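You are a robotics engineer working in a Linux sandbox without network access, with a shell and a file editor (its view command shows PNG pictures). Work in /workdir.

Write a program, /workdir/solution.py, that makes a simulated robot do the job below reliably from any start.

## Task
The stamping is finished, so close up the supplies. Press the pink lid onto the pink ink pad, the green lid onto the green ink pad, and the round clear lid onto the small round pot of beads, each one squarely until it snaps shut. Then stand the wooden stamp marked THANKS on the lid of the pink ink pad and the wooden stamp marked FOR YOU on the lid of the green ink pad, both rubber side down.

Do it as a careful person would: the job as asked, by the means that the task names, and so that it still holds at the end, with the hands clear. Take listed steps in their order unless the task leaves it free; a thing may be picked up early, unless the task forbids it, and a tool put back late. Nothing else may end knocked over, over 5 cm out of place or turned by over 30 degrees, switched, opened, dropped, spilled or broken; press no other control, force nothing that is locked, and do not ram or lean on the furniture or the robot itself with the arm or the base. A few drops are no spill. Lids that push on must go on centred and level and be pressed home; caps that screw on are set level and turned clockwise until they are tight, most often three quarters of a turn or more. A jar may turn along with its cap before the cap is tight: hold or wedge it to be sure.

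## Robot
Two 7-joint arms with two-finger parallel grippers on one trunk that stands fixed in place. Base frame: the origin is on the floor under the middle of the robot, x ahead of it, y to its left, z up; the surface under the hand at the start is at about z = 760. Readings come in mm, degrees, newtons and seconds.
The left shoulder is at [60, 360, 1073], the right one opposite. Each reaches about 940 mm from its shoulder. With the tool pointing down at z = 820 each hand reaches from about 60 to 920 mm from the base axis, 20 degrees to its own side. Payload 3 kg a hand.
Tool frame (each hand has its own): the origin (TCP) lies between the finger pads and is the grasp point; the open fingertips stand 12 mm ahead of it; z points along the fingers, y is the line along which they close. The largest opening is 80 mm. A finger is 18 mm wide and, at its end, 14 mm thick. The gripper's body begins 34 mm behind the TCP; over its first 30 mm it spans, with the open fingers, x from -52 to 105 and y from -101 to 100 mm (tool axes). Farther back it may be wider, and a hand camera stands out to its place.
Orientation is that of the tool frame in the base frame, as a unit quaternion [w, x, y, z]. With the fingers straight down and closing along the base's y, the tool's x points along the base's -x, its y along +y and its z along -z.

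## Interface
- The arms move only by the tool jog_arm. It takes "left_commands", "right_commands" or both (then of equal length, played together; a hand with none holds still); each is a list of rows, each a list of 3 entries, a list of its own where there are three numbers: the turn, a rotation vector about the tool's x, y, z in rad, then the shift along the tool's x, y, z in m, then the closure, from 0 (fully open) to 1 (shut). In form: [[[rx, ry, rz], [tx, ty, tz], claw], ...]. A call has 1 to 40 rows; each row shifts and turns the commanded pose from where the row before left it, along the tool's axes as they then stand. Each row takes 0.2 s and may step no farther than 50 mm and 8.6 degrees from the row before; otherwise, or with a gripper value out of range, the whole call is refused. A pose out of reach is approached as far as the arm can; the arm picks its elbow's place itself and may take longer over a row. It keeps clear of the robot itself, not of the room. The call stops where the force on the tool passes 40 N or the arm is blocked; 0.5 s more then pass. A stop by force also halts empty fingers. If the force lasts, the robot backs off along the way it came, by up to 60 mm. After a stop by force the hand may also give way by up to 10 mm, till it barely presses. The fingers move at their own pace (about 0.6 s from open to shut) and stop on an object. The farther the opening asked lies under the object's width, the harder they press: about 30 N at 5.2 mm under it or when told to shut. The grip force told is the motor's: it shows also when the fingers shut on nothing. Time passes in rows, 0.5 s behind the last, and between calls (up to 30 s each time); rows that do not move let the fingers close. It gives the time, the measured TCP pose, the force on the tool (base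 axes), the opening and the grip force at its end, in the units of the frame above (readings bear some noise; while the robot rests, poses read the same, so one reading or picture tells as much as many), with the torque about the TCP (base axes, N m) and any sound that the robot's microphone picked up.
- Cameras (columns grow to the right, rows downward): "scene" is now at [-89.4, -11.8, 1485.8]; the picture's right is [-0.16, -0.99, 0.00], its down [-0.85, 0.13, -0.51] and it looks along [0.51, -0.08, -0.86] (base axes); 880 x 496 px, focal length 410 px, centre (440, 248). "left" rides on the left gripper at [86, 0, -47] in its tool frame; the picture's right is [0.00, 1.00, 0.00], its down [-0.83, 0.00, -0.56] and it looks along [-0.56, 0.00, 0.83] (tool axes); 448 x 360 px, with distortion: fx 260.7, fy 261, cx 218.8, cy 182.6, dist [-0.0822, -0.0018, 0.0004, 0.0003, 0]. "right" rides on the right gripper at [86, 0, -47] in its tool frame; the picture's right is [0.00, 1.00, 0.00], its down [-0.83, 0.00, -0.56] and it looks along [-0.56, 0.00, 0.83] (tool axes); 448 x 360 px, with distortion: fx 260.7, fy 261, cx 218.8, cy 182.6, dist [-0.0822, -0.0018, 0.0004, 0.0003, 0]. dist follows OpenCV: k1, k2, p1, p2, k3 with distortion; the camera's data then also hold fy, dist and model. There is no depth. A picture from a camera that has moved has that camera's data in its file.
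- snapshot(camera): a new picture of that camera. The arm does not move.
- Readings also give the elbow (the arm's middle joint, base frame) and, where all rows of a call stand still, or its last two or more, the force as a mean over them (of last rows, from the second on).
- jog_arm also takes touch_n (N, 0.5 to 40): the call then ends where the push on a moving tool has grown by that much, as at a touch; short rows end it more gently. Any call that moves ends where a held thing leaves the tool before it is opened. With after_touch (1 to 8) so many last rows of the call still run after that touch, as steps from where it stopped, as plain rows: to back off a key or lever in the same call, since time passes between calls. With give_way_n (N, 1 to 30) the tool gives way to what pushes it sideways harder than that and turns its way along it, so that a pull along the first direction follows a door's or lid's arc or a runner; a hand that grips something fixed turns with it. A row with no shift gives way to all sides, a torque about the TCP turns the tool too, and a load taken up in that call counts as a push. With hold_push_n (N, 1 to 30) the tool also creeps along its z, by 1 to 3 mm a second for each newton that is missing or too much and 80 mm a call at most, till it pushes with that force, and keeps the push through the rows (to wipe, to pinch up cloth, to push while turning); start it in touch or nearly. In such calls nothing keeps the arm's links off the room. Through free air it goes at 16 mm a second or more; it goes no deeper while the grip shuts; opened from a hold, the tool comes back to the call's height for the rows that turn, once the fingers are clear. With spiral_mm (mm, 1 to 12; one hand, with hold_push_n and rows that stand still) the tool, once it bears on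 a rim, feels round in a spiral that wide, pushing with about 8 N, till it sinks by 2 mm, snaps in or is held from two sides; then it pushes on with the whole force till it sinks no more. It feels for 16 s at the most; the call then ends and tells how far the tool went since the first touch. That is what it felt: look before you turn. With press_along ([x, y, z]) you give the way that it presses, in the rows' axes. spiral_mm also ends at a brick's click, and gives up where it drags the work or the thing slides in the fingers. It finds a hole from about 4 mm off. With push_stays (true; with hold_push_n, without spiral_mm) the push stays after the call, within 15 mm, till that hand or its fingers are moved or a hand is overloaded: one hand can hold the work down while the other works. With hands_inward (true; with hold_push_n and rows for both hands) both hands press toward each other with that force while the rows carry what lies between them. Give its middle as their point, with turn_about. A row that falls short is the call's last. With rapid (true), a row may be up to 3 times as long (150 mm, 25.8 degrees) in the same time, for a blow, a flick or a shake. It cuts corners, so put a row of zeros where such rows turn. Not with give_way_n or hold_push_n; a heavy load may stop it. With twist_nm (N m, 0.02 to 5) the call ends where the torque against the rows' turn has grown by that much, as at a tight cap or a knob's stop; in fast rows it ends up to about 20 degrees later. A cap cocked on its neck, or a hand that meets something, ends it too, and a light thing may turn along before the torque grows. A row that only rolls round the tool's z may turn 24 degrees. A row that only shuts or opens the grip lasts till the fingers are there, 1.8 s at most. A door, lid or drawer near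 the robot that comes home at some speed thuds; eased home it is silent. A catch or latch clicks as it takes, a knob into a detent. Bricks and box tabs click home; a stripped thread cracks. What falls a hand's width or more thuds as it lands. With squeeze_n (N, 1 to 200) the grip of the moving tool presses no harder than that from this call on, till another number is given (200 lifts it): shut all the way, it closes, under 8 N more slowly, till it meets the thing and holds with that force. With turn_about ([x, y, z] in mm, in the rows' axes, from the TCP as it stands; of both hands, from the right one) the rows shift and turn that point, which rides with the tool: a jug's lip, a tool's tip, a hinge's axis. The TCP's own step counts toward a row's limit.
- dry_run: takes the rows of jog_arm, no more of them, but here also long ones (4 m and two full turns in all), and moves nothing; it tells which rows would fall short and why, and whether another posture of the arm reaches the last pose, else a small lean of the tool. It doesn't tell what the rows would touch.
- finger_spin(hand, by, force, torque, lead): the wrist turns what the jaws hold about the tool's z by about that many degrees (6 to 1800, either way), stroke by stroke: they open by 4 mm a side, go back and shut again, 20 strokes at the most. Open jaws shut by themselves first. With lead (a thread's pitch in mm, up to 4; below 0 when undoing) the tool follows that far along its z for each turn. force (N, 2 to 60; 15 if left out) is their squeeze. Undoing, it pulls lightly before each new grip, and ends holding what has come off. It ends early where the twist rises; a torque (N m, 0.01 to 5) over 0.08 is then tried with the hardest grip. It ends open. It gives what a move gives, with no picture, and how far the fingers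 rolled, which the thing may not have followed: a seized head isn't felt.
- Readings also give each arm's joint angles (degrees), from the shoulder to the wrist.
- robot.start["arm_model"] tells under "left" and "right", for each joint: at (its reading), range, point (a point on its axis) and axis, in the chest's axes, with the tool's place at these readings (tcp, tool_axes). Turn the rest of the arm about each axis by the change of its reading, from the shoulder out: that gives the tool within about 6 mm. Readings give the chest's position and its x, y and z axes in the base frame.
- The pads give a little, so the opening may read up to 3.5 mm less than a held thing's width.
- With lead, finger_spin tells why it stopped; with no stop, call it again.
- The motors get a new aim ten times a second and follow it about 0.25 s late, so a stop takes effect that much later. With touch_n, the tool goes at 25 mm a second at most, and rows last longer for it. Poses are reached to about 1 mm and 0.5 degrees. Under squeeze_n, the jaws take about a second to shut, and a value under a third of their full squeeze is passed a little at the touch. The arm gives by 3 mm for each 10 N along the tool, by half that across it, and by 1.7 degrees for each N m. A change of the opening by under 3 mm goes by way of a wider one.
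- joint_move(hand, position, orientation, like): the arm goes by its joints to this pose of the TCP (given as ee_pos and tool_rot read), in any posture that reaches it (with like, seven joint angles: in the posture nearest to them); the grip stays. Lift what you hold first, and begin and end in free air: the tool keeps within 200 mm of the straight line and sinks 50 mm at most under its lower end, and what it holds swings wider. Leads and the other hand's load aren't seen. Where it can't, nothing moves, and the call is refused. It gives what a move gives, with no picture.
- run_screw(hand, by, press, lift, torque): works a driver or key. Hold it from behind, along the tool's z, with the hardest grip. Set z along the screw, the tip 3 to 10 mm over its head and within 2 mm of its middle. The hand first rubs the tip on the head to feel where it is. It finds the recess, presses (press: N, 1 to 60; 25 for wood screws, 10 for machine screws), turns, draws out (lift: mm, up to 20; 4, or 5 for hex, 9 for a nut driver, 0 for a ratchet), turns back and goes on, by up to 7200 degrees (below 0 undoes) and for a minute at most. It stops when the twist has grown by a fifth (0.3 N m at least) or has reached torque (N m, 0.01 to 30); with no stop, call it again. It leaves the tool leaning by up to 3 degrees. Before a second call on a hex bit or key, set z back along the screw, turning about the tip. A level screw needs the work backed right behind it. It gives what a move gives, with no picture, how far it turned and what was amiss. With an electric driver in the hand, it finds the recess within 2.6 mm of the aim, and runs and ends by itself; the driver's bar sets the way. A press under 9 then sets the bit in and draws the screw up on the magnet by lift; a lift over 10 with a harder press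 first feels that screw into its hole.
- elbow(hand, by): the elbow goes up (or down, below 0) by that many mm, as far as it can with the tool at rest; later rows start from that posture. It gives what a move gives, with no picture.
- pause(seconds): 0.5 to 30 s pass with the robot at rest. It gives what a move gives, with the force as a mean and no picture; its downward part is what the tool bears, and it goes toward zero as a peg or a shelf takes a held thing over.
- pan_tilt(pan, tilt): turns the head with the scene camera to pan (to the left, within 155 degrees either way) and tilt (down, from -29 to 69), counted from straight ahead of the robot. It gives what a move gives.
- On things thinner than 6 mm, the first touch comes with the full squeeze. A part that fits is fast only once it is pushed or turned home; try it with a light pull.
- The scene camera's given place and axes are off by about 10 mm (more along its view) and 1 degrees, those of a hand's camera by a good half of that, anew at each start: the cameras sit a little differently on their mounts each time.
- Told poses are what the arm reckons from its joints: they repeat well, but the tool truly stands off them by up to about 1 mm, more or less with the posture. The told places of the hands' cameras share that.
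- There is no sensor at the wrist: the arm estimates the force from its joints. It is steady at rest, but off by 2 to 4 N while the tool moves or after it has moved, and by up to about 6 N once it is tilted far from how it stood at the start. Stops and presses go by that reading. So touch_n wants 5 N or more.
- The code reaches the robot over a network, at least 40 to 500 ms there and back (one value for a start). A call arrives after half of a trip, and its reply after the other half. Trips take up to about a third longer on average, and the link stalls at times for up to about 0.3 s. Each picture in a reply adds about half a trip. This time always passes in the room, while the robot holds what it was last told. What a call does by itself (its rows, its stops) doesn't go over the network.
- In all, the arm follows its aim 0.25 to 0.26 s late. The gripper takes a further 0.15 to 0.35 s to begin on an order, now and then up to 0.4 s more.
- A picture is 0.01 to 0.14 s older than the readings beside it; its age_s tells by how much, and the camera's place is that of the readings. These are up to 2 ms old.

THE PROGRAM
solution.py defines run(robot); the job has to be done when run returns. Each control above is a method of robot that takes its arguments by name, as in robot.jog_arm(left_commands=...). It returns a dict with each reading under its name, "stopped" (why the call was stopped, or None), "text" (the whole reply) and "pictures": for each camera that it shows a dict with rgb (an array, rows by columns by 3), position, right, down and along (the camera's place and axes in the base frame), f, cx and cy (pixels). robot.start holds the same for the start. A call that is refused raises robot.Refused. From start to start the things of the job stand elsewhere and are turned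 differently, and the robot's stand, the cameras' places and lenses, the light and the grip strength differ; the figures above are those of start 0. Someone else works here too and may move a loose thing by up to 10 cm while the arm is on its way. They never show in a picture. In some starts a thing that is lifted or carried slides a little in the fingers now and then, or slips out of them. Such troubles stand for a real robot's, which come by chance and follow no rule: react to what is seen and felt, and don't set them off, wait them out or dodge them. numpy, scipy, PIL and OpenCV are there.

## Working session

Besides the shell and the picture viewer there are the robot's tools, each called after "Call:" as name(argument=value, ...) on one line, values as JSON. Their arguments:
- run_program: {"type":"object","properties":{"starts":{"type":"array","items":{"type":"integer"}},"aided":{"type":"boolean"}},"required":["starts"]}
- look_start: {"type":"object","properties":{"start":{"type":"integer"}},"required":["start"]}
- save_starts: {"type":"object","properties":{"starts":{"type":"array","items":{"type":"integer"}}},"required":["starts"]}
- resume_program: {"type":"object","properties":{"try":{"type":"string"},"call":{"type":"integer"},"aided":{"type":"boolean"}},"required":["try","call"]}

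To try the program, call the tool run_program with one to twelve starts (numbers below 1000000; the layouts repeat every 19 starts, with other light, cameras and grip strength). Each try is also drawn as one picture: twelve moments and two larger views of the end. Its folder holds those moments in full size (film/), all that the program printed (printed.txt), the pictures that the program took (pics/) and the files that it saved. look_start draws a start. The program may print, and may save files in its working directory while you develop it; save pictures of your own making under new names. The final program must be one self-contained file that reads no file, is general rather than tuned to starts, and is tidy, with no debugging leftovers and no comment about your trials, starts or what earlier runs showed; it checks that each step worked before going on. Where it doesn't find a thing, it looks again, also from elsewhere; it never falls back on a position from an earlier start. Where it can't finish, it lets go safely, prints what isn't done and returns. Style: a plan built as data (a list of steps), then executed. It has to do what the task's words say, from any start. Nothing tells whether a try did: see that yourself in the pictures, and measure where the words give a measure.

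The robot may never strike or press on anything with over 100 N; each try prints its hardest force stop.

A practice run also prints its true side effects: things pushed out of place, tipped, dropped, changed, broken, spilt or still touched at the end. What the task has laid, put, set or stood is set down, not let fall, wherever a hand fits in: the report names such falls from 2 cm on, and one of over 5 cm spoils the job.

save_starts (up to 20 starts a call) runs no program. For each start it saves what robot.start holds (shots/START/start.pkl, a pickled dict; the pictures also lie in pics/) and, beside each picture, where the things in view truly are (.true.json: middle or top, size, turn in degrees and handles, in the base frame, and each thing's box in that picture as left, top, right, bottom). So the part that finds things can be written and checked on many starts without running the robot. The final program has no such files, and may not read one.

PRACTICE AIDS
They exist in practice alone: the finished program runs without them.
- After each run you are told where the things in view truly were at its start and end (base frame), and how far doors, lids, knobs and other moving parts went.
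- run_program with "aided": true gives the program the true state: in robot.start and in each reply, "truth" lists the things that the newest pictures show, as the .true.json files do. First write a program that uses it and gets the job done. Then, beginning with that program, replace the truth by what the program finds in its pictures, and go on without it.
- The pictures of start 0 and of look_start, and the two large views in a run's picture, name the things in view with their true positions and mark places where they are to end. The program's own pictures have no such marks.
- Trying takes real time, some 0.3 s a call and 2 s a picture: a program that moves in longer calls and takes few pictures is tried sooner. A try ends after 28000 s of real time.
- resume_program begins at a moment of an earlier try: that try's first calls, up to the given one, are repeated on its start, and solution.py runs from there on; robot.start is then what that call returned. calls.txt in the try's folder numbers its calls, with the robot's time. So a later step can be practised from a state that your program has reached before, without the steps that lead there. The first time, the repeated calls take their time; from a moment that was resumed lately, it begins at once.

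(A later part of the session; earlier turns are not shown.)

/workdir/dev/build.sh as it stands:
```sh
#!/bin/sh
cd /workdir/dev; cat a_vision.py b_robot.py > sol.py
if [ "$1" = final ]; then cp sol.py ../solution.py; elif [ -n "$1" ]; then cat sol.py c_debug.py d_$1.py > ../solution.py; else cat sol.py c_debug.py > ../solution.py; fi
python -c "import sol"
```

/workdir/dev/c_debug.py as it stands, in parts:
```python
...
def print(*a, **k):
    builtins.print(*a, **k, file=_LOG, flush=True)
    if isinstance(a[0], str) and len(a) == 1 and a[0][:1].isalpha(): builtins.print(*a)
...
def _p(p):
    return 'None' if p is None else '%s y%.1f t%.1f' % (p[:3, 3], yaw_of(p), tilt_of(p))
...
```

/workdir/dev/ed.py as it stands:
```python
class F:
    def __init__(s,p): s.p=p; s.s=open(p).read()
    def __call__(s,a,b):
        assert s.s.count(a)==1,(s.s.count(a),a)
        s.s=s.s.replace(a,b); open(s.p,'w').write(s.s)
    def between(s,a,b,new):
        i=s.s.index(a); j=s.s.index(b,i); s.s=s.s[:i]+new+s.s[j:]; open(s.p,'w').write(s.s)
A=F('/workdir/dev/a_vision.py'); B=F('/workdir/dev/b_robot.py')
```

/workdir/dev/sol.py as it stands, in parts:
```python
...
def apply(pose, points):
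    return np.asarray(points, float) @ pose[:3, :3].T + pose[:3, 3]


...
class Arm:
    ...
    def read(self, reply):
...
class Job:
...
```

```bash
cd /workdir/dev && cat b_robot.py | tail -n +421
```

```text
                     - 5 * label_hidden - arm.strain(aim) - 4 * self.failures[key])
            yield Grip(arm, inv(pose) @ hand, width, np.clip(room / 2, 2 if flat else 4, 7), merit, key)

    def choose_route(self, name, goals, base=None, righting=False):
        """The best (grip, last aim) for taking a thing to one of the goals, each a (pose, merit); or None."""
        routes = []
        for grip, (goal, merit) in product(self.grips(name, righting), goals):
            end = grip.arm.aim_for(goal @ grip.pose)
            end[4:] = righting * RIGHTING[1], 0
            if grip.arm.strain(end) < np.inf:
                swing = abs(end[3] - grip.arm.aim_for(self.poses[name] @ grip.pose)[3])
                room = self.room(finger_points(hand_pose(end), grip.width), [name, base])
                routes.append((grip.merit + merit + min(room, 7) - grip.arm.strain(end) - 0.01 * swing, grip, end))
        return max(routes, key=itemgetter(0))[1:] if routes else None

    def free_spots(self, name, righting):
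        """Poses on the bare desk with room for a thing and the hand, each with its merit."""
        charts = [Chart(self.overlook(station), 0, AREA) for station in STATIONS]
        bare = cv2.medianBlur(np.any([chart.bare() for chart in charts], axis=0).astype(np.uint8), 7)
        room = cv2.distanceTransform(bare, cv2.DIST_L2, 5)
        for other, pose in self.poses.items():
            room = np.minimum(room, gap(self.shapes[other], pose, charts[0].xy))
        rows, columns = np.indices(room.shape)[:, ::10, ::10].reshape(2, -1)
        places = charts[0].xy[rows, columns]
        merits = (10 * np.all([arm.reaches(places, 40) for arm in self.arms], axis=0)
                  - 0.01 * norm(places - self.poses[name][:2, 3], axis=1))
        shape = self.shapes[name]
        size, ahead = ((135, 210), 35) if righting else ((shape.length + 15, shape.width + 30), 0)
        spots = []
        for yaw in range(0, 360, 30):
            footprint = apply(frame(yaw=yaw), lattice(size, 15).reshape(-1, 3) + (ahead, 0, 0))
            spare = np.min([map_coordinates(room, [rows - y, columns + x], order=0) for x, y, _ in footprint], axis=0)
            for arm in self.arms:
                wrists = places + righting * 200 * heading(yaw)
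                fits = (spare > 8) & arm.reaches(places, 40) & arm.reaches(wrists)
                if fits.any():
                    score = np.where(fits, merits + 0.2 * np.minimum(spare, 30), -np.inf)
                    spots.append((frame((*places[score.argmax()], DESK), yaw), score.max()))
        return spots

    # ---- handling

    def pick(self, name, grip):
        self.grip = grip
        arm, shape, pose = self.use(grip.arm), self.shapes[name], self.poses[name]
        aim = arm.aim_for(pose @ grip.pose)
        height = max(pose[2, 3] + 58, self.clear_height(aim, aim))
        pose = self.confirm(self.look_closely(arm, name, aim[3], height), name)

        aim = arm.aim_for(pose @ grip.pose)
        self.fumbles[name] += 1
        arm.set_fingers(grip.width + 2 * grip.spare)
        arm.move(shifted(aim, z=max(height - aim[2], 40)))
        aim += arm.home_in(shifted(aim, z=30))
        down_to_desk = lies_flat(pose) and shape.height < FINGERTIP
        touched = arm.feel(shifted(aim, z=8), 8, pace=5) or arm.feel(shifted(aim, z=-10 * down_to_desk), 7, pace=1)
        depth, wanted = (shape.height + FINGERTIP - at[2, 3] for at in (inv(pose) @ arm.hand, grip.pose))
        if depth < 0.3 * wanted:
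            raise Trouble(f"a finger met something beside the {name}")
        if touched and lies_flat(pose):
            arm.move(at_height(arm.aim, arm.stance[2] + 1.2))
        arm.set_fingers(0)
        if abs(arm.width - grip.width + 1) > 3.5:
            raise Trouble(f"the fingers did not close on the {name}")
        arm.held_width = arm.width
        self.fumbles[name] = 0

        held = inv(arm.hand) @ pose
        held[1, 3] = 0
        self.load = Load(name, arm, arm.aim, held)

    def draw_clear(self, name):
        """Draw a thing a little away from its neighbours, with the fingertips on its top."""
        shape, pose = self.shapes[name], self.poses[name]
        top = apply(pose, (0, 0, shape.height + FINGERTIP))
        underside = apply(levelled(pose), lattice((shape.length, shape.width), 4).reshape(-1, 3))
        middle = np.mean([at[0, 3] for at in self.poses.values()])       # well away from the desk's edge
        way = max(25 * heading(np.arange(0, 360, 15)),
                  key=lambda way: self.room(underside + (*way, 0), [name]) - 0.2 * abs(top[0] + way[0] - middle))
        arm = self.nearest_arm(top)
        self.fumbles[name] = 0
        arm.travel(np.r_[top[:2], self.clear_height(top, top), arm.easy_yaw(top), 0, 0])
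        arm.set_fingers(2)
        if arm.feel(at_height(arm.aim, DESK + FINGERTIP), 6):
            arm.jog(arm.aim + (*way, 0, 0, 0, 0), 2, hold_push_n=6)
        arm.rise(TRAVEL)

    def see_load(self, view):
        """The pose of the load in the hand's frame as a view shows it, or None."""
        hand = self.load.arm.hand
        pose = refit(view, self.shapes[self.load.name], hand @ self.load.held, IN_HAND)
        return None if pose is None else inv(hand) @ pose

    def line_up(self, base, yaw):
        """Bring the load near its base and look at both. Gives the aim that seats it."""
        load, arm, shape = self.load, self.load.arm, self.shapes[self.load.name]
        floor = self.clear_height(arm.aim, self.poses[base][:3, 3])
        view = self.look_closely(arm, base, yaw, max(floor, DESK + 58), floor)
        held = load.held.copy()
        seen = None if load.seen is None else self.see_load(view)
        view.hide(solid(shape, arm.hand @ (held if seen is None else seen)))
        if seen is not None:
            if not shape.round:
                held = seen.copy()
            slide = (seen - load.seen)[[0, 2], 3]
            held[[0, 2], 3] = load.held[[0, 2], 3] + slide * (norm(slide) > 0.8)
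        target = self.confirm(view, base)
        if not shape.round:
            yaw += wrap(yaw_of(target) - yaw_of(arm.hand @ held), 90)
        seat = target[:3, 3] + (0, 0, SHAPES[base].seat)
        return np.r_[seat - apply(frame(yaw=yaw), held[:3, 3]), yaw, 0, 0]

    def close(self, base, yaw):
        """Press the held lid onto its base until it snaps."""
        arm, name = self.load.arm, self.load.name
        self.load.seen = self.see_load(arm.look())
        for nudge in NUDGES:
            seated = shifted(self.line_up(base, yaw), *nudge)
            arm.move(at_height(seated, arm.aim[2]))
            seated += arm.home_in(shifted(seated, z=10))
            arm.heard = ""
            arm.feel(shifted(seated, z=-14), 22)
            if "snap" not in arm.heard and arm.stance[2] < seated[2] + 3:
                arm.feel(shifted(seated, z=-14), 30)
            if "snap" in arm.heard:
                self.placed.add(name)
                self.release()
                return
        raise Trouble(f"the {name} did not snap on")

    def stand(self, base, yaw):
        """Set the held stamp down on the middle of its base."""
        name = self.load.name
        self.set_down(self.line_up(base, yaw))
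        self.placed.add(name)

    def set_down(self, aim):
        arm = self.load.arm
        floor = self.clear_height(arm.aim, aim)
        arm.travel(at_height(aim, floor), floor)
        if not arm.feel(at_height(aim, aim[2] + 8), 7, pace=5):
            arm.feel(at_height(aim, aim[2] - 12), 6)
        self.release()

    def release(self):
        arm = self.load.arm
        self.poses[self.load.name] = arm.hand @ self.load.held
        self.load = None
        arm.set_fingers(arm.width + 10)
        arm.rise(TRAVEL)

    def recover(self):
        """Put back what is held, and bring both hands up, empty."""
        slipped = self.load and not self.load.arm.held_width
        if self.grip and not slipped:
            self.failures[self.grip.key] += 1
        if self.load and not slipped:
            with suppress(*self.troubles):
                self.set_down(self.load.origin)
        if self.load:
            with suppress(*self.troubles):
                if self.load.arm.held_width:
                    self.load.arm.feel(at_height(self.load.arm.aim, DESK), 7, pace=3)
            with suppress(*self.troubles):
                self.release()
        for arm in self.arms:
            with suppress(*self.troubles):
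                if arm.opening == 0:
                    arm.set_fingers(arm.width + 10)
                arm.rise(TRAVEL)

    # ---- the steps

    def sits_on(self, name, base):
        pose = self.locate(name)
        if SHAPES[name].kind != "stamp":
            return abs(pose[2, 3] - DESK - SHAPES[base].seat) < 5 and tilt_of(pose) < 4
        upright = self.shapes[name].kind == "stamp"
        under = self.locate(base)
        return (upright and abs(pose[2, 3] - under[2, 3] - SHAPES[base].seat) < 7
                and gap(SHAPES[base], under, solid(SHAPES[name], pose, 0)[:, :2]).max() < 0)

    def is_done(self, name, base):
        """Whether a thing was put in its place and is seen there, at a second look if not at the first."""
        if name in self.placed and not self.sits_on(name, base):
            self.sides.rotate(-1)
            if not self.sits_on(name, base):
                self.placed.remove(name)
        return name in self.placed

    def route_to_base(self, name, base):
        level = DESK + sum(SHAPES[below].seat for _, above, below in PLAN if above == base)
        self.poses[base] = levelled(self.locate(base), level)
        self.poses[name] = levelled(self.poses[name])
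        turns = range(0, 360, 30 if SHAPES[name].round else 180)
        goals = [(self.poses[base] @ frame((0, 0, SHAPES[base].seat), turn), 0) for turn in turns]
        return self.choose_route(name, goals, base)

    def rearrange(self, name):
        """Lay a thing on a free spot, where both arms reach it if that can be; a fallen stamp rubber down."""
        righting = self.shapes[name].kind == "fallen" and any(self.grips(name, righting=True))
        route = self.choose_route(name, self.free_spots(name, righting), righting=righting)
        if route is None:
            raise Trouble(f"there is no room to put the {name} down")
        grip, end = route
        self.pick(name, grip)
        self.set_down(at_height(end, DESK + self.load_depth(end)))

    def attempt(self, action, name, base):
        """Take a thing to its base; or, if it lies askew or no arm reaches both, to a free spot first."""
        pose = self.locate(name)
        if self.fumbles[name] >= 2 or not any(self.grips(name)):
            self.draw_clear(name)
            return
        ready = lies_flat(pose) and self.shapes[name].kind != "fallen"
        route = self.route_to_base(name, base) if ready else None
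        if route is None:
            self.rearrange(name)
            return
        grip, end = route
        self.pick(name, grip)
        getattr(self, action)(base, end[3])

    def carry_out(self, action, name, base):
        """Work at a step until it is seen to be done. Tells whether it is."""
        if action == "stand" and base not in self.placed:
            return False
        for attempts_left in range(ATTEMPTS, -1, -1):
            self.grip = None
            try:
                if self.is_done(name, base):
                    return True
                if attempts_left:
                    self.attempt(action, name, base)
            except self.troubles as trouble:
                print(f"{name}: {trouble}")
                self.recover()
                self.sides.rotate(-1)
                if isinstance(trouble, Missing):
                    break
        return False


def run(robot):
    job = Job(robot)
    left_undone = PLAN
    try:
        job.prepare()
        for step in PLAN:
            job.carry_out(*step)
        left_undone = [step for step in PLAN if not job.carry_out(*step)]
    except job.troubles as trouble:
        print(trouble)
        job.recover()
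    for arm in job.arms:
        with suppress(*job.troubles):
            arm.park()
    for _, name, base in left_undone:
        print(f"Not done: the {name} is not on the {base}.")
    if not left_undone:
        print("All three lids are shut and both stamps stand on their pads.")
```

```bash
cd /workdir/dev && python - <<'E'
from ed import *
A('''    return apply(hand, [(x, side * (opening / 2 + out), z) for x in (-9, 0, 9) for side in (-1, 1) for out, z in profile])''',
'''    points = [(x, side * (opening / 2 + out), z) for x, side, (out, z) in product((-9, 0, 9), (-1, 1), profile)]
    return apply(hand, points)''')
E
./build.sh final; awk 'length>120{print FILENAME": "FNR}' sol.py; python -m pyflakes sol.py 2>&1 | head; python - <<'E'
import ast,re
src=open('/workdir/dev/sol.py').read()
t=ast.parse(src)
names=set()
for n in ast.walk(t):
    if isinstance(n,(ast.FunctionDef,ast.ClassDef)): names.add(n.name)
    if isinstance(n,(ast.Import,ast.ImportFrom)):
        for a in n.names: names.add(a.asname or a.name)
for n in t.body:
    if isinstance(n,ast.Assign):
        for x in n.targets: names.add(x.id)
for k in sorted(names):
    if len(re.findall(r'\b'+re.escape(k)+r'\b',src))<2: print('unused',k)
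E
```

```text
python3.13: No module named pyflakes
unused run
```

```bash
cd /workdir; ls runs | tail -15; cat dev/d_drop.py; cat dev/c_debug.py; for d in runs/013_*; do echo == $d; cat $d/printed.txt | head -12; grep -c . $d/log.txt; done
```

```text
010_start4
011_start2
011_start5
012_start2
012_start5
013_start13
013_start14
013_start15
013_start16
013_start17
013_start18
013_start3
013_start6
013_start7
013_start8

# ---- test only: let each thing fall once near its base
_line_up = Job.line_up
_dropped = set()
def _dropping(self, base, yaw):
    name, arm, rng = self.load.name, self.load.arm, _S['rng']
    if name in _dropped: return _line_up(self, base, yaw)
    _dropped.add(name)
    floor = self.clear_height(arm.aim, self.poses[base][:3, 3])
    stamp = 'stamp' in name
    for _ in range(50):
        off = heading(rng.uniform(0, 360)) * (rng.uniform(25, 60) if stamp else rng.uniform(8, 55))
        if (self.poses[base][:2, 3] + 1.5 * off)[0] > 470 and arm.reaches(self.poses[base][:2, 3] + off): break
    goal = np.r_[self.poses[base][:2, 3] + off, floor + 8 * stamp, yaw + rng.uniform(-15, 15), 0, rng.choice([-25, 25]) * stamp]
    arm.travel(goal, floor)
    print(' TESTDROP', name, off)
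    arm.set_fingers(80)
    raise Trouble('test drop')
Job.line_up = _dropping


# ---------------------------------------------------------------- DEBUG
import pickle, time, builtins
_LOG = open('log.txt', 'w')
def print(*a, **k):
    builtins.print(*a, **k, file=_LOG, flush=True)
    if isinstance(a[0], str) and len(a) == 1 and a[0][:1].isalpha(): builtins.print(*a)
_run = run
_V = []
_TN = {'lid':'ink pad lid','pad':'ink pad','pot':'bead pot','cap':'bead pot lid','stamp':'rubber stamp'}
_S = {'clock': 0, 'truth': None}
np.set_printoptions(precision=1, suppress=True, linewidth=200)
def _p(p):
    return 'None' if p is None else '%s y%.1f t%.1f' % (p[:3, 3], yaw_of(p), tilt_of(p))
def _true(name, p):
    T = [o for o in _S['truth'] or [] if o['name'] == _TN[SHAPES[name].kind]]
    if not T or p is None: return ''
    o = min(T, key=lambda o: norm(p[:2, 3] - o['centre'][:2]))
    return 'TRUE %s %s t%s' % (o['centre'], o.get('yaw'), o.get('tilt'))
def _wrap(cls, fn, after):
    f = getattr(cls, fn)
    def g(self, *a, **k):
        r = f(self, *a, **k)
        after(self, r, *a, **k)
        return r
    setattr(cls, fn, g)
class _R:
    def __init__(s, r): s.r = r; s.start = r.start; s.Refused = r.Refused; s.n = 0
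    def jog_arm(s, **k):
        r = s.r.jog_arm(**k); s.n += 1; _S['clock'] = r['clock']; _S['n'] = s.n
        h = 'left' if 'left_commands' in k else 'right'
        _S['j'] = r[h + '_joint angles']
        if r['stopped'] or r.get('heard') or 'touch_n' in k:
            print('   #%d' % s.n, h[0], r[h + '_ee_pos'], 'F', r[h + '_force'], 'w', r[h + '_width'], k.get('touch_n'), (r['stopped'] or '').split(': ', 1)[-1][:60].replace('the force on the tool changed by as much as was asked; the c', 'touch'), r.get('heard') or '')
        if 'short' in r['text'] or 'clear of' in r['text']: print('   TEXT #%d' % s.n, _S['j'], [l[:200] for l in r['text'].split('\n') if 'short' in l or 'clear of' in l])
        return r
    def joint_move(s, **k):
        r = s.r.joint_move(**k); s.n += 1
        print('   JOINT_MOVE #%d' % s.n, k['hand'], _S['j'], '->', r[k['hand'] + '_joint angles'], r['stopped'])
        return r
    def snapshot(s, **k):
        r = s.r.snapshot(**k); s.n += 1; _S['truth'] = r.get('truth'); _S['pic'] = r['pictures'][k['camera']]; _S['n'] = s.n
        if r.get('heard'): print('   HEARD IN SNAPSHOT', r['heard'])
        return r
_wrap(Arm, 'look', lambda s, v: _V.append(dict(n=_S['n'], pic=_S['pic'], pose=v.pose, tool=s.hand @ TURNED_OVER, width=s.width, side=s.side, truth=_S['truth'])))
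_wrap(Arm, 'home_in', lambda s, r, g: print('   home', g, 'err', (s.stance - g), 'j', np.round(_S['j'])))
_wrap(Job, 'note', lambda s, r, v, a: print(' v%d #%d' % (len(_V) - 1, _S['n']), 'H%.0f' % (v.pose[2, 3] - DESK), '; '.join('%s %.2f %.0f %.0f %.1f t%.0f' % (n[:3] + n[-3:], m, *p[:2, 3], p[2, 3] - DESK, tilt_of(p)) for n, m, p in r)))
_wrap(Job, 'confirm', lambda s, r, v, n: print(' v%d confirm' % (len(_V) - 1), n, _p(r), _true(n, r)))
_wrap(Job, 'free_spots', lambda s, r, n, ri: print(' v%d spots' % (len(_V) - 1), ri, len(r)))
_wrap(Job, 'choose_route', lambda s, r, n, *a, **k: print('ROUTE', n, k, r and (r[0].key[1:], r[0].width, round(float(r[0].spare), 1), round(float(r[0].merit), 1)), r and r[1], 't=%.0f' % _S['clock']))
_wrap(Job, 'pick', lambda s, r, n, g: print(' picked', g.arm.stance, g.arm.width, 'held', s.load.held[:3, 3]))
_wrap(Job, 'see_load', lambda s, r, v: print(' v%d inhand' % (len(_V) - 1), _p(r)))
_wrap(Job, 'carry_out', lambda s, r, *a: print('STEP', a[1], r, 't=%.0f' % _S['clock']))
_fm = fit_mount
def fit_mount(*a):
    r = _fm(*a); print('CAL', len(a[0]), r[0], 'err %.2f' % r[1]); return r
def run(robot):
    t0 = time.time()
    _S['rng'] = np.random.default_rng(int(abs(np.sum(robot.start['pictures']['scene']['position'])) * 1000))
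    try: _run(_R(robot))
    finally:
        pickle.dump(_V, open('views.pkl', 'wb'))
        print(' real time %.0f cpu %.0f' % (time.time() - t0, time.process_time()))
== runs/013_start13
All three lids are shut and both stamps stand on their pads.
108
== runs/013_start14
All three lids are shut and both stamps stand on their pads.
99
== runs/013_start15
All three lids are shut and both stamps stand on their pads.
97
== runs/013_start16
THANKS stamp: it slipped out of the fingers
All three lids are shut and both stamps stand on their pads.
135
== runs/013_start17
All three lids are shut and both stamps stand on their pads.
97
== runs/013_start18
All three lids are shut and both stamps stand on their pads.
96
== runs/013_start3
All three lids are shut and both stamps stand on their pads.
96
== runs/013_start6
THANKS stamp: it slipped out of the fingers
THANKS stamp: it slipped out of the fingers
FOR YOU stamp: it slipped out of the fingers
All three lids are shut and both stamps stand on their pads.
174
== runs/013_start7
All three lids are shut and both stamps stand on their pads.
96
== runs/013_start8
pink lid: it slipped out of the fingers
pink lid: it slipped out of the fingers
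THANKS stamp: the THANKS stamp is no longer where it was
All three lids are shut and both stamps stand on their pads.
132
```

```bash
cd /workdir; grep -h -c "TEXT" runs/013_*/log.txt | tr '\n' ' '; echo; grep "JOINT_MOVE\|TEXT" runs/013_*/log.txt | cut -c1-260; grep -h "CAL" runs/013_*/log.txt; echo; cat runs/013_start8/log.txt | cut -c1-220 | tail -110
```

```text
0 0 0 0 0 0 0 0 0 0 
runs/013_start15/log.txt:   JOINT_MOVE #193 right [12.9, 6.9, -46.9, 123.6, 6.4, 51.7, -37.5] -> [-28.5, 5.0, -4.7, 123.3, 0.8, 52.0, -33.4] None
runs/013_start16/log.txt:   JOINT_MOVE #21 left [9.1, 6.6, -43.0, 123.3, 5.4, 52.0, -37.0] -> [-30.5, 5.0, -2.8, 123.3, 0.5, 51.9, -33.4] None
runs/013_start16/log.txt:   JOINT_MOVE #201 right [32.4, 13.1, -67.6, 123.1, 15.6, 53.0, -44.7] -> [-27.1, 4.9, -6.2, 123.4, 0.8, 51.9, -33.8] None
runs/013_start17/log.txt:   JOINT_MOVE #161 right [13.2, 7.0, -47.1, 123.6, 6.4, 51.7, -37.8] -> [-28.7, 5.0, -4.6, 123.3, 0.7, 52.0, -33.8] None
runs/013_start6/log.txt:   JOINT_MOVE #48 left [-105.2, 17.8, 75.1, 122.5, -21.0, 54.8, -18.3] -> [-32.7, 4.8, -0.4, 123.6, 0.0, 51.6, -33.1] None
runs/013_start6/log.txt:   JOINT_MOVE #244 right [10.6, 7.1, -44.4, 123.0, 5.9, 52.1, -37.2] -> [-26.9, 5.0, -6.3, 123.3, 0.8, 51.9, -33.7] None
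CAL 5 [-1.  -0.6  5.9  0.5  0.4  0.3] err 0.23
CAL 5 [  2.4   3.1 -10.8  -0.5   0.   -0.7] err 0.17
CAL 5 [ 6.6  2.  -1.   0.1  1.2 -0.5] err 0.10
CAL 5 [ 2.4  2.1 -9.4 -0.1 -0.2 -0.2] err 0.13
CAL 5 [ 0.6 -0.8  2.1  0.3  0.2  0.7] err 0.14
CAL 5 [ 0.6  6.8  1.1 -0.5  0.8  0.3] err 0.13
CAL 5 [  7.4   0.6 -15.1  -0.5   0.3   0.1] err 0.12
CAL 5 [-0.5 -3.1 -0.8 -0.3 -0.4  0.1] err 0.15
CAL 5 [  2.9  -0.7 -11.4  -0.4   0.8  -0.3] err 0.14
CAL 5 [-4.   2.5 -2.1  0.3 -0.   0.2] err 0.27
CAL 5 [3.9 0.2 9.3 0.5 0.7 0.7] err 0.24
CAL 5 [ 8.1  2.   4.5  0.3 -0.2  0.2] err 0.18
CAL 5 [-1.5  3.1 -6.7  0.2 -0.2  0.1] err 0.19
CAL 5 [ 4.2 -2.2 -7.1  0.4  0.3 -0.3] err 0.21
CAL 5 [-4.7 -3.6 -6.7  0.3 -0.1 -0. ] err 0.15
CAL 5 [ 9.3  2.5 -1.7  0.1  0.7 -0.2] err 0.12
CAL 5 [ 0.6 -1.2 -9.1 -0.1  0.1  1. ] err 0.16
CAL 5 [ 1.5 -1.1  6.5  0.2 -0.   0. ] err 0.23
CAL 5 [-1.5 -0.6  1.4 -0.8  0.6  0.1] err 0.12
CAL 5 [-0.9 -0.1 11.5  0.   0.5  0.8] err 0.26

ROUTE pink lid {'righting': False} (('left', 180, 24, 1), 60, 7.0, -4.5) [530.5 145.5 773.3 -90.    0.    0. ] t=154
 v26 confirm pink lid [474.   44.1 767.5] y74.2 t13.7 TRUE [473.0, 44.0, 771.0] -106.0 t14
   home [ 457.7   24.2  809.9 -105.8   -0.6   13.7] err [ 0.3 -0.4 -0.2  0.3  0.1  0.1] j [ 30.  23.   6. 137. -43.   9. -29.]
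   #84 l [463.2, 22.2, 788.2] F [0.1, -0.2, 1.2] w 74.0 8  
   #85 l [464.0, 22.2, 783.7] F [-0.2, -0.6, 0.7] w 74.0 7 touch 
 picked [ 464.1   21.9  784.  -105.8   -0.3   13.9] 59.4 held [-24.1   0.  -16.7]
   #87 l [464.4, 22.2, 825.6] F [-0.1, -1.5, -0.3] w 0.0 None the held thing left the tool; the commanded pose is now the  
pink lid: it slipped out of the fingers
 v27 #91 H157 pinlid 0.95 478 37 7.0 t14; grelid 0.88 430 -60 -0.1 t0
 v31 spots False 24
ROUTE pink lid {'righting': False} (('left', 180, 0, 1), 60, 4.0, -15.8) [530.5 169.5 773.3 -90.    0.    0. ] t=210
 v32 confirm pink lid [477.6  37.2 767. ] y81.9 t13.8 TRUE [476.0, 37.0, 771.0] -98.0 t14
   home [467.4  38.7 809.  -98.1  -0.   13.8] err [-0.9 -0.9 -0.2  0.1  0.1 -0.2] j [  8.  26.  25. 135. -61.  18. -11.]
   #112 l [472.2, 37.9, 787.7] F [0.2, -0.2, 1.2] w 68.3 8  
   #113 l [473.3, 37.2, 782.9] F [-0.3, -0.7, 0.7] w 68.3 7 touch 
 picked [473.3  37.  783.1 -98.1   0.1  13.6] 59.4 held [ -0.8   0.  -16.7]
   #117 l [532.0, 168.8, 785.0] F [0.5, -0.8, 0.3] w 59.4 7  
   #118 l [532.5, 168.8, 776.4] F [1.6, -0.2, 0.9] w 59.4 6 touch 
 v33 #123 H154 clelid 0.97 433 248 2.3 t0; pinlid 0.96 533 169 -0.3 t0
 v34 #126 H156 pinpad 0.94 520 37 0.3 t0; grelid 0.89 430 -60 0.1 t0
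ROUTE pink lid {} (('left', 180, 0, 1), 60, 7.0, -0.8) [ 520.2   37.5  782.3 -118.4    0.     0. ] t=266
 v35 confirm pink lid [532.4 169.4 760. ] y90.0 t0.0 TRUE [533.0, 169.0, 764.0] -90.0 t0
   home [532.4 169.4 803.3 -90.    0.   -0. ] err [-0.4 -0.1 -0.3  0.1 -0.2 -0. ] j [-18.  29.  36. 133. -36.  28. -42.]
   #136 l [532.2, 169.6, 781.0] F [1.3, -0.1, 0.9] w 74.2 8  
   #137 l [531.8, 169.0, 771.8] F [2.2, -0.4, 1.5] w 74.2 7 touch 
 picked [531.8 169.  773.  -89.8  -0.2   0.1] 59.4 held [ -0.5   0.  -13. ]
 v36 inhand [ -0.3   0.1 -13. ] y179.8 t0.1
 v37 inhand [ -0.3   0.1 -13. ] y179.8 t0.1
 v37 confirm pink pad [520.3  37.8 760. ] y61.7 t0.0 TRUE [520.0, 37.0, 767.0] 62.0 t0
   home [ 519.9   37.5  792.  -118.4    0.     0. ] err [-0.  -0.1  0.   0.2 -0.2 -0.3] j [ -6.  39.  39. 121. -43.  35. -55.]
   #148 l [520.3, 36.4, 781.8] F [0.9, -0.3, 2.3] w 59.4 22 touch snap
 v38 #153 H156 pinlid 0.96 519 37 9.1 t0; grelid 0.88 430 -60 0.2 t0
STEP pink lid True t=319
 v39 #156 H153 grelid 0.95 430 -60 0.2 t0
 v40 #158 H154 grepad 0.92 431 -272 0.3 t0
ROUTE green lid {} (('right', 0, 0, 1), 60, 7.0, -0.5) [ 431.  -272.1  782.3  102.6    0.     0. ] t=334
 v41 confirm green lid [430. -60. 760.] y90.0 t0.0 TRUE [430.0, -60.0, 764.0] -90.0 t0
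   home [430.  -60.  803.3  90.   -0.    0. ] err [ 0.3  0.1 -0.9 -0.4  0.3 -0. ] j [ 38.  19.   1. 141.  -2.  20. -49.]
   #167 r [430.2, -60.2, 781.0] F [-0.7, 0.4, -0.2] w 74.0 8  
   #168 r [430.1, -60.0, 772.3] F [-1.0, -0.3, 1.3] w 74.0 7 touch 
 picked [430.4 -60.1 773.3  89.6   0.3  -0. ] 59.4 held [  0.2   0.  -13.3]
 v42 inhand [ -0.3  -0.2 -12.7] y0.1 t0.4
 v43 inhand [ -0.1  -0.  -14.7] y-0.1 t0.8
 v43 confirm green pad [ 431.1 -272.2  760. ] y102.6 t0.0 TRUE [431.0, -272.0, 767.0] -77.0 t0
   home [ 431.1 -272.5  794.3  103.     0.     0. ] err [-0.1  0.1 -0.4 -0.   0.3  0. ] j [ 14.  12.  -1. 158.  -1.  10. -89.]
   #179 r [431.4, -272.1, 784.0] F [0.6, 1.2, 3.4] w 59.4 22 touch snap
 v44 #183 H155 grelid 0.95 432 -272 9.6 t0
STEP green lid True t=371
 v45 #186 H155 clelid 0.96 431 250 1.5 t0
 v46 #188 H154 beapot 0.91 560 455 0.0 t0
ROUTE clear lid {} (('left', -40, 0, 1), 63, 7.0, -1.3) [ 559.7  454.9  794.3 -130.     0.     0. ] t=386
 v47 confirm clear lid [430.3 250.4 760. ] y-90.0 t0.0 TRUE [427.0, 250.0, 763.0] -90.0 t0
   home [ 430.3  250.4  803.3 -130.    -0.     0. ] err [ 0.5 -0.4  0.1 -0.3 -0.4  0.1] j [-16.  12.  27. 157. -23.  13. -98.]
   #197 l [431.0, 250.3, 781.3] F [0.2, -0.8, -0.9] w 77.5 8  
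   #198 l [430.6, 250.5, 772.1] F [0.6, -1.6, -0.3] w 77.5 7 touch 
 picked [ 430.2  250.8  773.1 -129.9   -0.4    0.1] 61.3 held [  0.2   0.  -13.1]
 v48 inhand [  1.8   0.8 -14.6] y41.3 t1.4
 v49 inhand [  1.9   0.9 -14.7] y41.3 t1.5
 v49 confirm bead pot [560.1 455.1 760. ] y-1.3 t0.0 TRUE [560.0, 455.0, 773.0] -36.0 t0
   home [ 560.2  455.3  804.1 -130.     0.     0. ] err [-0.8 -0.4 -0.   0.1 -0.3  0.1] j [ -35.   24.   22.  134.  -21.   25. -126.]
   #209 l [561.0, 455.4, 793.8] F [0.6, -0.5, 1.9] w 61.3 22 touch snap
 v50 #213 H154 clelid 0.94 561 455 21.8 t0
STEP clear lid True t=422
 v51 #216 H156 grelid 0.89 432 -272 9.4 t0; THAamp 0.87 536 -305 1.0 t0
 v52 #219 H158 pinlid 0.97 519 38 9.0 t0
ROUTE THANKS stamp {} (('right', 180, 0, 1), 28, 7.0, 4.1) [519.4  37.6 795.   61.5   0.    0. ] t=446
THANKS stamp: the THANKS stamp is no longer where it was
 v54 #226 H157 FORamp 0.80 540 -159 0.5 t0
 v55 #228 H157 grelid 0.91 432 -272 9.9 t0; THAamp 0.88 511 -353 1.2 t0; unramp 0.72 539 -158 0.0 t0
 v56 #231 H157 pinlid 0.96 519 37 9.2 t0
ROUTE THANKS stamp {} (('right', 180, -6, 1), 28, 7.0, 3.2) [516.6  32.2 795.   61.5   0.    0. ] t=478
 v57 confirm THANKS stamp [ 510.6 -353.5  760. ] y-102.0 t0.0 TRUE [511.0, -354.0, 773.0] -102.0 t0
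   home [ 509.3 -359.3  808.    78.    -0.    -0. ] err [ 0.1 -0.3  0.1 -0.1  0.1 -0.2] j [ -6.  16.   5. 146.  -5.  18. -74.]
   #241 r [509.5, -359.9, 786.1] F [0.3, 0.5, 0.3] w 42.4 8  
   #242 r [509.8, -359.5, 778.5] F [0.3, 0.9, 2.0] w 42.4 7  
 picked [ 509.8 -359.5  778.4   77.5    0.1   -0.3] 27.8 held [  6.1   0.  -18.4]
 v58 confirm pink lid [519.1  37.1 769. ] y61.6 t0.0 TRUE [519.0, 37.0, 773.0] -118.0 t0
   #248 r [518.5, 31.8, 803.1] F [0.4, 0.6, -0.6] w 27.8 7  
   #249 r [519.0, 32.5, 795.7] F [0.1, 0.5, 2.0] w 27.8 6 touch 
 v59 #254 H154 pinlid 0.95 520 38 9.1 t0; THAamp 0.85 522 38 17.6 t0
 v60 #256 H154 pinlid 0.96 520 38 9.2 t0; THAamp 0.85 523 38 17.7 t0
STEP THANKS stamp True t=529
 v61 #259 H155 FORamp 0.84 540 -159 0.6 t0
 v62 #261 H155 grelid 0.95 432 -272 9.8 t0
ROUTE FOR YOU stamp {} (('right', 180, 0, 1), 28, 7.0, 3.6) [ 432.2 -272.1  795.   102.9    0.     0. ] t=543
 v63 confirm FOR YOU stamp [ 539.7 -159.   760. ] y-164.3 t0.0 TRUE [540.0, -159.0, 773.0] -164.0 t0
   home [ 539.7 -159.   808.    15.7   -0.    -0. ] err [-0.9 -0.6 -0.1 -0.3 -0.2 -0.1] j [ 28.  23.  -4. 133.   4.  24.   5.]
   #270 r [539.2, -159.2, 785.7] F [0.1, -0.1, 0.2] w 41.6 8  
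   #271 r [539.3, -158.9, 778.5] F [-1.1, 0.5, 0.7] w 41.6 7  
 picked [ 538.8 -159.8  778.4   15.4   -0.2   -0.1] 27.8 held [  1.    0.  -18.4]
 v64 confirm green lid [ 432.1 -272.3  769. ] y103.0 t0.0 TRUE [432.0, -272.0, 773.0] -77.0 t0
   #278 r [432.2, -271.9, 802.9] F [-0.5, 0.6, -0.6] w 27.8 7  
   #279 r [432.7, -271.8, 796.0] F [-0.1, 0.7, 0.4] w 27.8 6 touch 
 v65 #283 H155 grelid 0.93 432 -273 9.5 t0; FORamp 0.84 432 -272 17.9 t0
 v66 #285 H155 grelid 0.92 432 -273 9.6 t0; FORamp 0.84 433 -272 17.9 t0
STEP FOR YOU stamp True t=580
 v67 #288 H155 pinlid 0.95 520 38 9.1 t0; THAamp 0.86 523 38 17.5 t0
STEP pink lid True t=591
 v68 #291 H155 grelid 0.91 432 -272 9.7 t0; FORamp 0.84 433 -272 18.1 t0
STEP green lid True t=602
 v69 #294 H154 clelid 0.90 561 455 22.3 t0
STEP clear lid True t=612
 v70 #296 H155 pinlid 0.95 520 38 9.1 t0; THAamp 0.86 522 38 17.5 t0
 v71 #298 H155 pinlid 0.95 520 38 9.1 t0; THAamp 0.86 523 39 17.7 t0
STEP THANKS stamp True t=618
 v72 #301 H156 grelid 0.93 432 -273 9.9 t0; FORamp 0.84 432 -272 18.3 t0
 v73 #303 H156 grelid 0.91 432 -273 9.9 t0; FORamp 0.84 432 -272 18.2 t0
STEP FOR YOU stamp True t=632
All three lids are shut and both stamps stand on their pads.
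 real time 756 cpu 71
```

```bash
cd /workdir/dev && cat > d_draw.py <<'E'

# ---- test only: draw each thing clear once
_prep = Job.prepare
def _prepare(self):
    _prep(self)
    for n in ("pink lid", "clear lid", "THANKS stamp"): self.fumbles[n] = 2
Job.prepare = _prepare
_dc = Job.draw_clear
def _draw(self, name):
    print(' DRAW', name, _p(self.poses[name]))
    _dc(self, name)
    print(' DRAWN', [a.stance for a in self.arms])
Job.draw_clear = _draw
E
./build.sh draw
```

```text
(no output)
```

Call:
run_program(starts=[1,9], aided=true)

```text
start 1: the program ran to its end; ended at 524 s after 235 calls; force stops 1, the hardest at 40 N; side effects: none; picture: runs/014_start1/film.png
truly, at the start (base frame, mm): ink pad middle [631.0, 72.0, 767.0], turned 76.0 degrees; ink pad middle [581.0, -132.0, 767.0], turned 172.0 degrees; bead pot middle [568.0, 277.0, 773.0], turned 141.0 degrees; rubber stamp middle [459.0, -288.0, 773.0], turned 11.0 degrees; ink pad lid middle [480.0, 50.0, 764.0], turned -90.0 degrees; rubber stamp middle [595.0, -413.0, 773.0], turned 9.0 degrees; ink pad lid middle [480.0, -110.0, 764.0], turned -90.0 degrees; bead pot lid middle [477.0, 200.0, 763.0], turned -90.0 degrees; powdered tag middle [705.0, -375.0, 761.0], turned -85.0 degrees; peach paper sheet middle [745.0, -150.0, 760.0], its own corners [[667.0, -48.0, 761.0], [675.0, -258.0, 760.0], [823.0, -252.0, 760.0], [815.0, -42.0, 760.0]], 100% lying open; bone folder middle [779.0, 144.0, 768.0], turned -148.0 degrees; glue stick middle [890.0, -280.0, 808.0], turned -90.0 degrees; ball stylus middle [809.0, 118.0, 770.0], turned -164.0 degrees; flowered gift box lid middle [739.0, 338.0, 784.0], turned to -0.0 degrees (shut 0.0, open 135.0); flowered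 gift box middle [741.0, 338.0, 774.0], turned -79.0 degrees; heat tile middle [750.0, -510.0, 763.0], turned -90.0 degrees
truly, at the end (base frame, mm): ink pad middle [631.0, 72.0, 767.0], turned 76.0 degrees; ink pad middle [582.0, -132.0, 767.0], turned 172.0 degrees; bead pot middle [569.0, 276.0, 773.0], turned 141.0 degrees; rubber stamp middle [631.0, 71.0, 790.0], turned 75.0 degrees; ink pad lid middle [631.0, 72.0, 773.0], turned -104.0 degrees; rubber stamp middle [581.0, -132.0, 790.0], turned -8.0 degrees; ink pad lid middle [582.0, -132.0, 773.0], turned 172.0 degrees; chipboard tag middle [715.0, 650.0, 761.0], turned -82.0 degrees; chipboard tag middle [790.0, 660.0, 761.0], turned -96.0 degrees; heat tile middle [750.0, -510.0, 763.0], turned -90.0 degrees; score board middle [750.0, 854.0, 767.0], turned -90.0 degrees; powdered tag middle [705.0, -375.0, 761.0], turned -85.0 degrees; chipboard tag middle [865.0, 640.0, 761.0], turned -78.0 degrees; bead pot lid middle [566.0, 276.0, 784.0], turned -90.0 degrees; flowered gift box lid middle [739.0, 338.0, 784.0], turned to -0.0 degrees (shut 0.0, open 135.0)
truly, parts that move: flowered gift box lid turns from 0 (shut) to 135 (open) degrees: -0 at the start, -0 to -0 on the way, -0 at the end; top small drawer cabinet drawer slides from 0 (shut) to 315 (open) mm: 0 at the start, 0 to 0 on the way, 0 at the end; second small drawer cabinet drawer slides from 0 (shut) to 315 (open) mm: 0 at the start, 0 to 0 on the way, 0 at the end
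All three lids are shut and both stamps stand on their pads.

start 9: the program ran to its end; ended at 575 s after 240 calls; force stops 0; side effects: none; picture: runs/014_start9/film.png
truly, at the start (base frame, mm): ink pad middle [576.0, 15.0, 767.0], turned -34.0 degrees; ink pad middle [547.0, -270.0, 767.0], turned 110.0 degrees; bead pot middle [586.0, 171.0, 773.0], turned -109.0 degrees; rubber stamp middle [634.0, -292.0, 773.0], turned -130.0 degrees; ink pad lid middle [480.0, 0.0, 764.0], turned -90.0 degrees; rubber stamp middle [515.0, -515.0, 773.0], turned -108.0 degrees; ink pad lid middle [480.0, -160.0, 764.0], turned -90.0 degrees; bead pot lid middle [477.0, 150.0, 763.0], turned -90.0 degrees; bone folder middle [779.0, 93.0, 768.0], turned -148.0 degrees; flowered gift box lid middle [739.0, 288.0, 784.0], turned to -0.0 degrees (shut 0.0, open 135.0); powdered tag middle [705.0, -425.0, 761.0], turned -85.0 degrees; ball stylus middle [809.0, 68.0, 770.0], turned -164.0 degrees; flowered gift box middle [741.0, 288.0, 774.0], turned -79.0 degrees; grid pad middle [820.0, 202.0, 762.0], turned -90.0 degrees; paper piercer middle [832.0, 234.0, 770.0], turned -64.0 degrees; tape runner middle [885.0, 22.0, 773.0], turned 6.0 degrees
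truly, at the end (base frame, mm): ink pad middle [576.0, 15.0, 767.0], turned -34.0 degrees; ink pad middle [546.0, -271.0, 767.0], turned 110.0 degrees; bead pot middle [588.0, 171.0, 773.0], turned -110.0 degrees; rubber stamp middle [576.0, 16.0, 790.0], turned -34.0 degrees; ink pad lid middle [576.0, 15.0, 773.0], turned -34.0 degrees; rubber stamp middle [546.0, -270.0, 790.0], turned -69.0 degrees; ink pad lid middle [546.0, -271.0, 773.0], turned -69.0 degrees; chipboard tag middle [715.0, 600.0, 761.0], turned -82.0 degrees; heat tile middle [750.0, -560.0, 763.0], turned -90.0 degrees; score board middle [750.0, 804.0, 767.0], turned -90.0 degrees; chipboard tag middle [790.0, 610.0, 761.0], turned -96.0 degrees; powdered tag middle [705.0, -425.0, 761.0], turned -85.0 degrees; chipboard tag middle [865.0, 590.0, 761.0], turned -78.0 degrees; chipboard tag middle [890.0, 730.0, 761.0], turned -94.0 degrees
truly, parts that move: flowered gift box lid turns from 0 (shut) to 135 (open) degrees: -0 at the start, -0 to -0 on the way, -0 at the end; top small drawer cabinet drawer slides from 0 (shut) to 315 (open) mm: 0 at the start, 0 to 0 on the way, 0 at the end; second small drawer cabinet drawer slides from 0 (shut) to 315 (open) mm: 0 at the start, 0 to 0 on the way, 0 at the end
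All three lids are shut and both stamps stand on their pads.
```

```bash
cd /workdir; for s in 1 9; do echo == $s; grep -A7 " DRAW " runs/014_start$s/log.txt | cut -c1-220; done; grep -n "passes\|40 N\|force on the tool" runs/014_start1/log.txt | cut -c1-250
```

```text
== 1
 DRAW pink lid [479.9  50.1 760.4] y89.6 t0.3
   #47 l [479.5, 50.4, 780.8] F [-0.5, 1.0, 0.5] w 1.9 6 touch 
 DRAWN [array([504. ,  50.4, 848.8, -81.7,   0.1,  -0.1]), array([ 518.4, -660. ,  999.9,   -0.2,   -0.2,   -0.1])]
 v18 #51 H154 pinlid 0.96 497 49 0.5 t0
 v19 #53 H154 pinpad 0.92 631 72 0.2 t0
ROUTE pink lid {} (('left', 180, 0, 1), 60, 7.0, -0.8) [ 631.    72.4  782.3 -104.6    0.     0. ] t=133
 v20 confirm pink lid [497.3  48.7 760. ] y89.6 t0.0 TRUE [497.0, 49.0, 764.0] -90.0 t0
   home [497.3  48.7 803.3 -90.4  -0.    0. ] err [-0.1 -0.4  0.3 -0.1 -0.  -0.2] j [ 17.  27.  17. 129. -17.  26. -43.]
--
 DRAW clear lid [479.9 200.7 761.4] y-90.2 t0.0
   #115 l [479.9, 200.2, 779.5] F [0.5, 0.4, 0.9] w 2.4 6 touch 
 DRAWN [array([503.7, 193.8, 847.8, -65.6,  -0.2,  -0.1]), array([ 517.7, -660. ,  999.2,   -0.2,   -0.3,   -0.2])]
 v31 #119 H152 clelid 0.99 499 194 1.9 t0
 v32 #121 H153 clelid 1.04 500 196 1.8 t0; beapot 0.90 568 277 0.0 t0
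ROUTE clear lid {} (('left', -40, 0, 1), 63, 7.0, -1.5) [ 567.7  277.1  794.3 -130.     0.     0. ] t=268
 v33 confirm clear lid [498.6 192.8 760. ] y-90.1 t0.0 TRUE [496.0, 193.0, 763.0] -90.0 t0
   home [ 498.6  192.8  803.3 -130.1   -0.     0. ] err [ 0.2 -0.1 -0.3 -0.1  0.2  0.2] j [ -0.  20.  18. 142. -18.  20. -96.]
--
 DRAW THANKS stamp [ 459.1 -288.4  761.1] y11.4 t0.0
   #153 r [460.3, -288.4, 798.3] F [1.7, -3.2, -0.6] w 2.4 6 touch 
   #154 r [474.4, -289.2, 798.1] F [1.1, -3.3, -0.3] w 2.4 None the force on the tool passed its limit at 40 N (the readings 
 DRAWN [array([ 519.5,  660. , 1000. ,   -0.1,   -0.1,   -0.1]), array([ 473.4, -289.1,  849.9,   55.1,    0.1,   -0.1])]
 v38 #157 H155 THAamp 0.90 465 -290 2.2 t2
 v39 #160 H156 pinlid 0.95 631 72 9.3 t0
ROUTE THANKS stamp {} (('right', 0, 0, 1), 28, 7.0, 4.1) [631.1  71.7 795.   75.3   0.    0. ] t=347
 v40 confirm THANKS stamp [ 464.6 -287.4  760. ] y11.4 t0.0 TRUE [464.0, -288.0, 773.0] 11.0 t0
== 9
 DRAW pink lid [479.8  -0.1 761. ] y90.0 t0.5
   #50 l [480.7, -0.5, 780.7] F [1.3, 0.7, 0.3] w 1.6 6 touch 
 DRAWN [array([462.1,  17.9, 847.2, -85.4,   0. ,  -0.2]), array([ 520.2, -659.5,  999.6,   -0. ,    0.2,   -0.1])]
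 v18 #55 H152 pinlid 0.97 469 11 0.7 t0
 v19 #58 H152 pinpad 0.95 576 15 0.2 t0; pinlid 0.94 469 11 -0.3 t0
ROUTE pink lid {} (('left', 180, 0, 1), 60, 4.7, -1.3) [576.1  15.2 782.3 -34.4   0.    0. ] t=174
 v20 confirm pink lid [469.9  10.9 760. ] y89.8 t0.0 TRUE [470.0, 11.0, 764.0] -90.0 t0
   home [469.9  10.9 803.3 -90.2  -0.    0. ] err [-0.2 -0.6  0.1  0.   0.2 -0. ] j [ 21.  27.  18. 128. -18.  27. -37.]
--
 DRAW clear lid [480.4 150.5 761.2] y-90.0 t0.0
   #120 l [481.5, 150.1, 779.4] F [0.2, -0.7, 0.3] w 2.2 6 touch 
 DRAWN [array([498.6, 133.6, 847.9, -71. ,  -0.2,  -0. ]), array([ 519.7, -658.9, 1001.3,   -0. ,    0.3,   -0.3])]
 v31 #124 H153 clelid 1.00 491 140 1.8 t0
 v32 #126 H153 clelid 0.97 492 140 0.9 t0; beapot 0.86 586 171 0.0 t0
ROUTE clear lid {} (('left', -40, 0, 1), 63, 7.0, -1.5) [ 586.   171.1  794.3 -100.1    0.     0. ] t=314
 v33 confirm clear lid [491.6 138.9 760. ] y-89.5 t0.0 TRUE [488.0, 139.0, 763.0] -89.0 t0
   home [ 491.6  138.9  803.3 -129.5   -0.     0. ] err [-0.2 -0.7  0.6  0.1 -0.1 -0. ] j [  5.  22.  20. 139. -19.  22. -88.]
--
 DRAW THANKS stamp [ 633.7 -292.   760.9] y-129.5 t0.0
   #158 r [632.2, -291.6, 798.3] F [-0.9, -0.9, 1.6] w 3.0 6 touch 
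 DRAWN [array([517.3, 661. , 999.1,   0.5,  -0.2,   0.1]), array([ 632.5, -316.5,  847.1,   51.6,    0.3,    0.3])]
 v38 #162 H152 THAamp 0.95 637 -312 0.9 t5; grelid 0.92 546 -271 9.7 t0
 v39 #165 H153 pinlid 0.95 576 15 9.5 t0
ROUTE THANKS stamp {} (('right', 180, 0, 1), 28, 7.0, 4.0) [576.2  15.2 795.  146.1   0.    0. ] t=397
 v40 confirm THANKS stamp [ 634.9 -310.9  760. ] y-129.1 t0.0 TRUE [635.0, -311.0, 773.0] -129.0 t0
   home [ 634.9 -310.9  808.    50.9   -0.    -0. ] err [ 0.7 -0.2  0.3  0.1  0.3 -0. ] j [  4.  30.   1. 120.  -1.  30. -45.]
66:   #154 r [474.4, -289.2, 798.1] F [1.1, -3.3, -0.3] w 2.4 None the force on the tool passed its limit at 40 N (the readings 
```

```bash
cd /workdir/dev && ./build.sh drop
```

```text
(no output)
```

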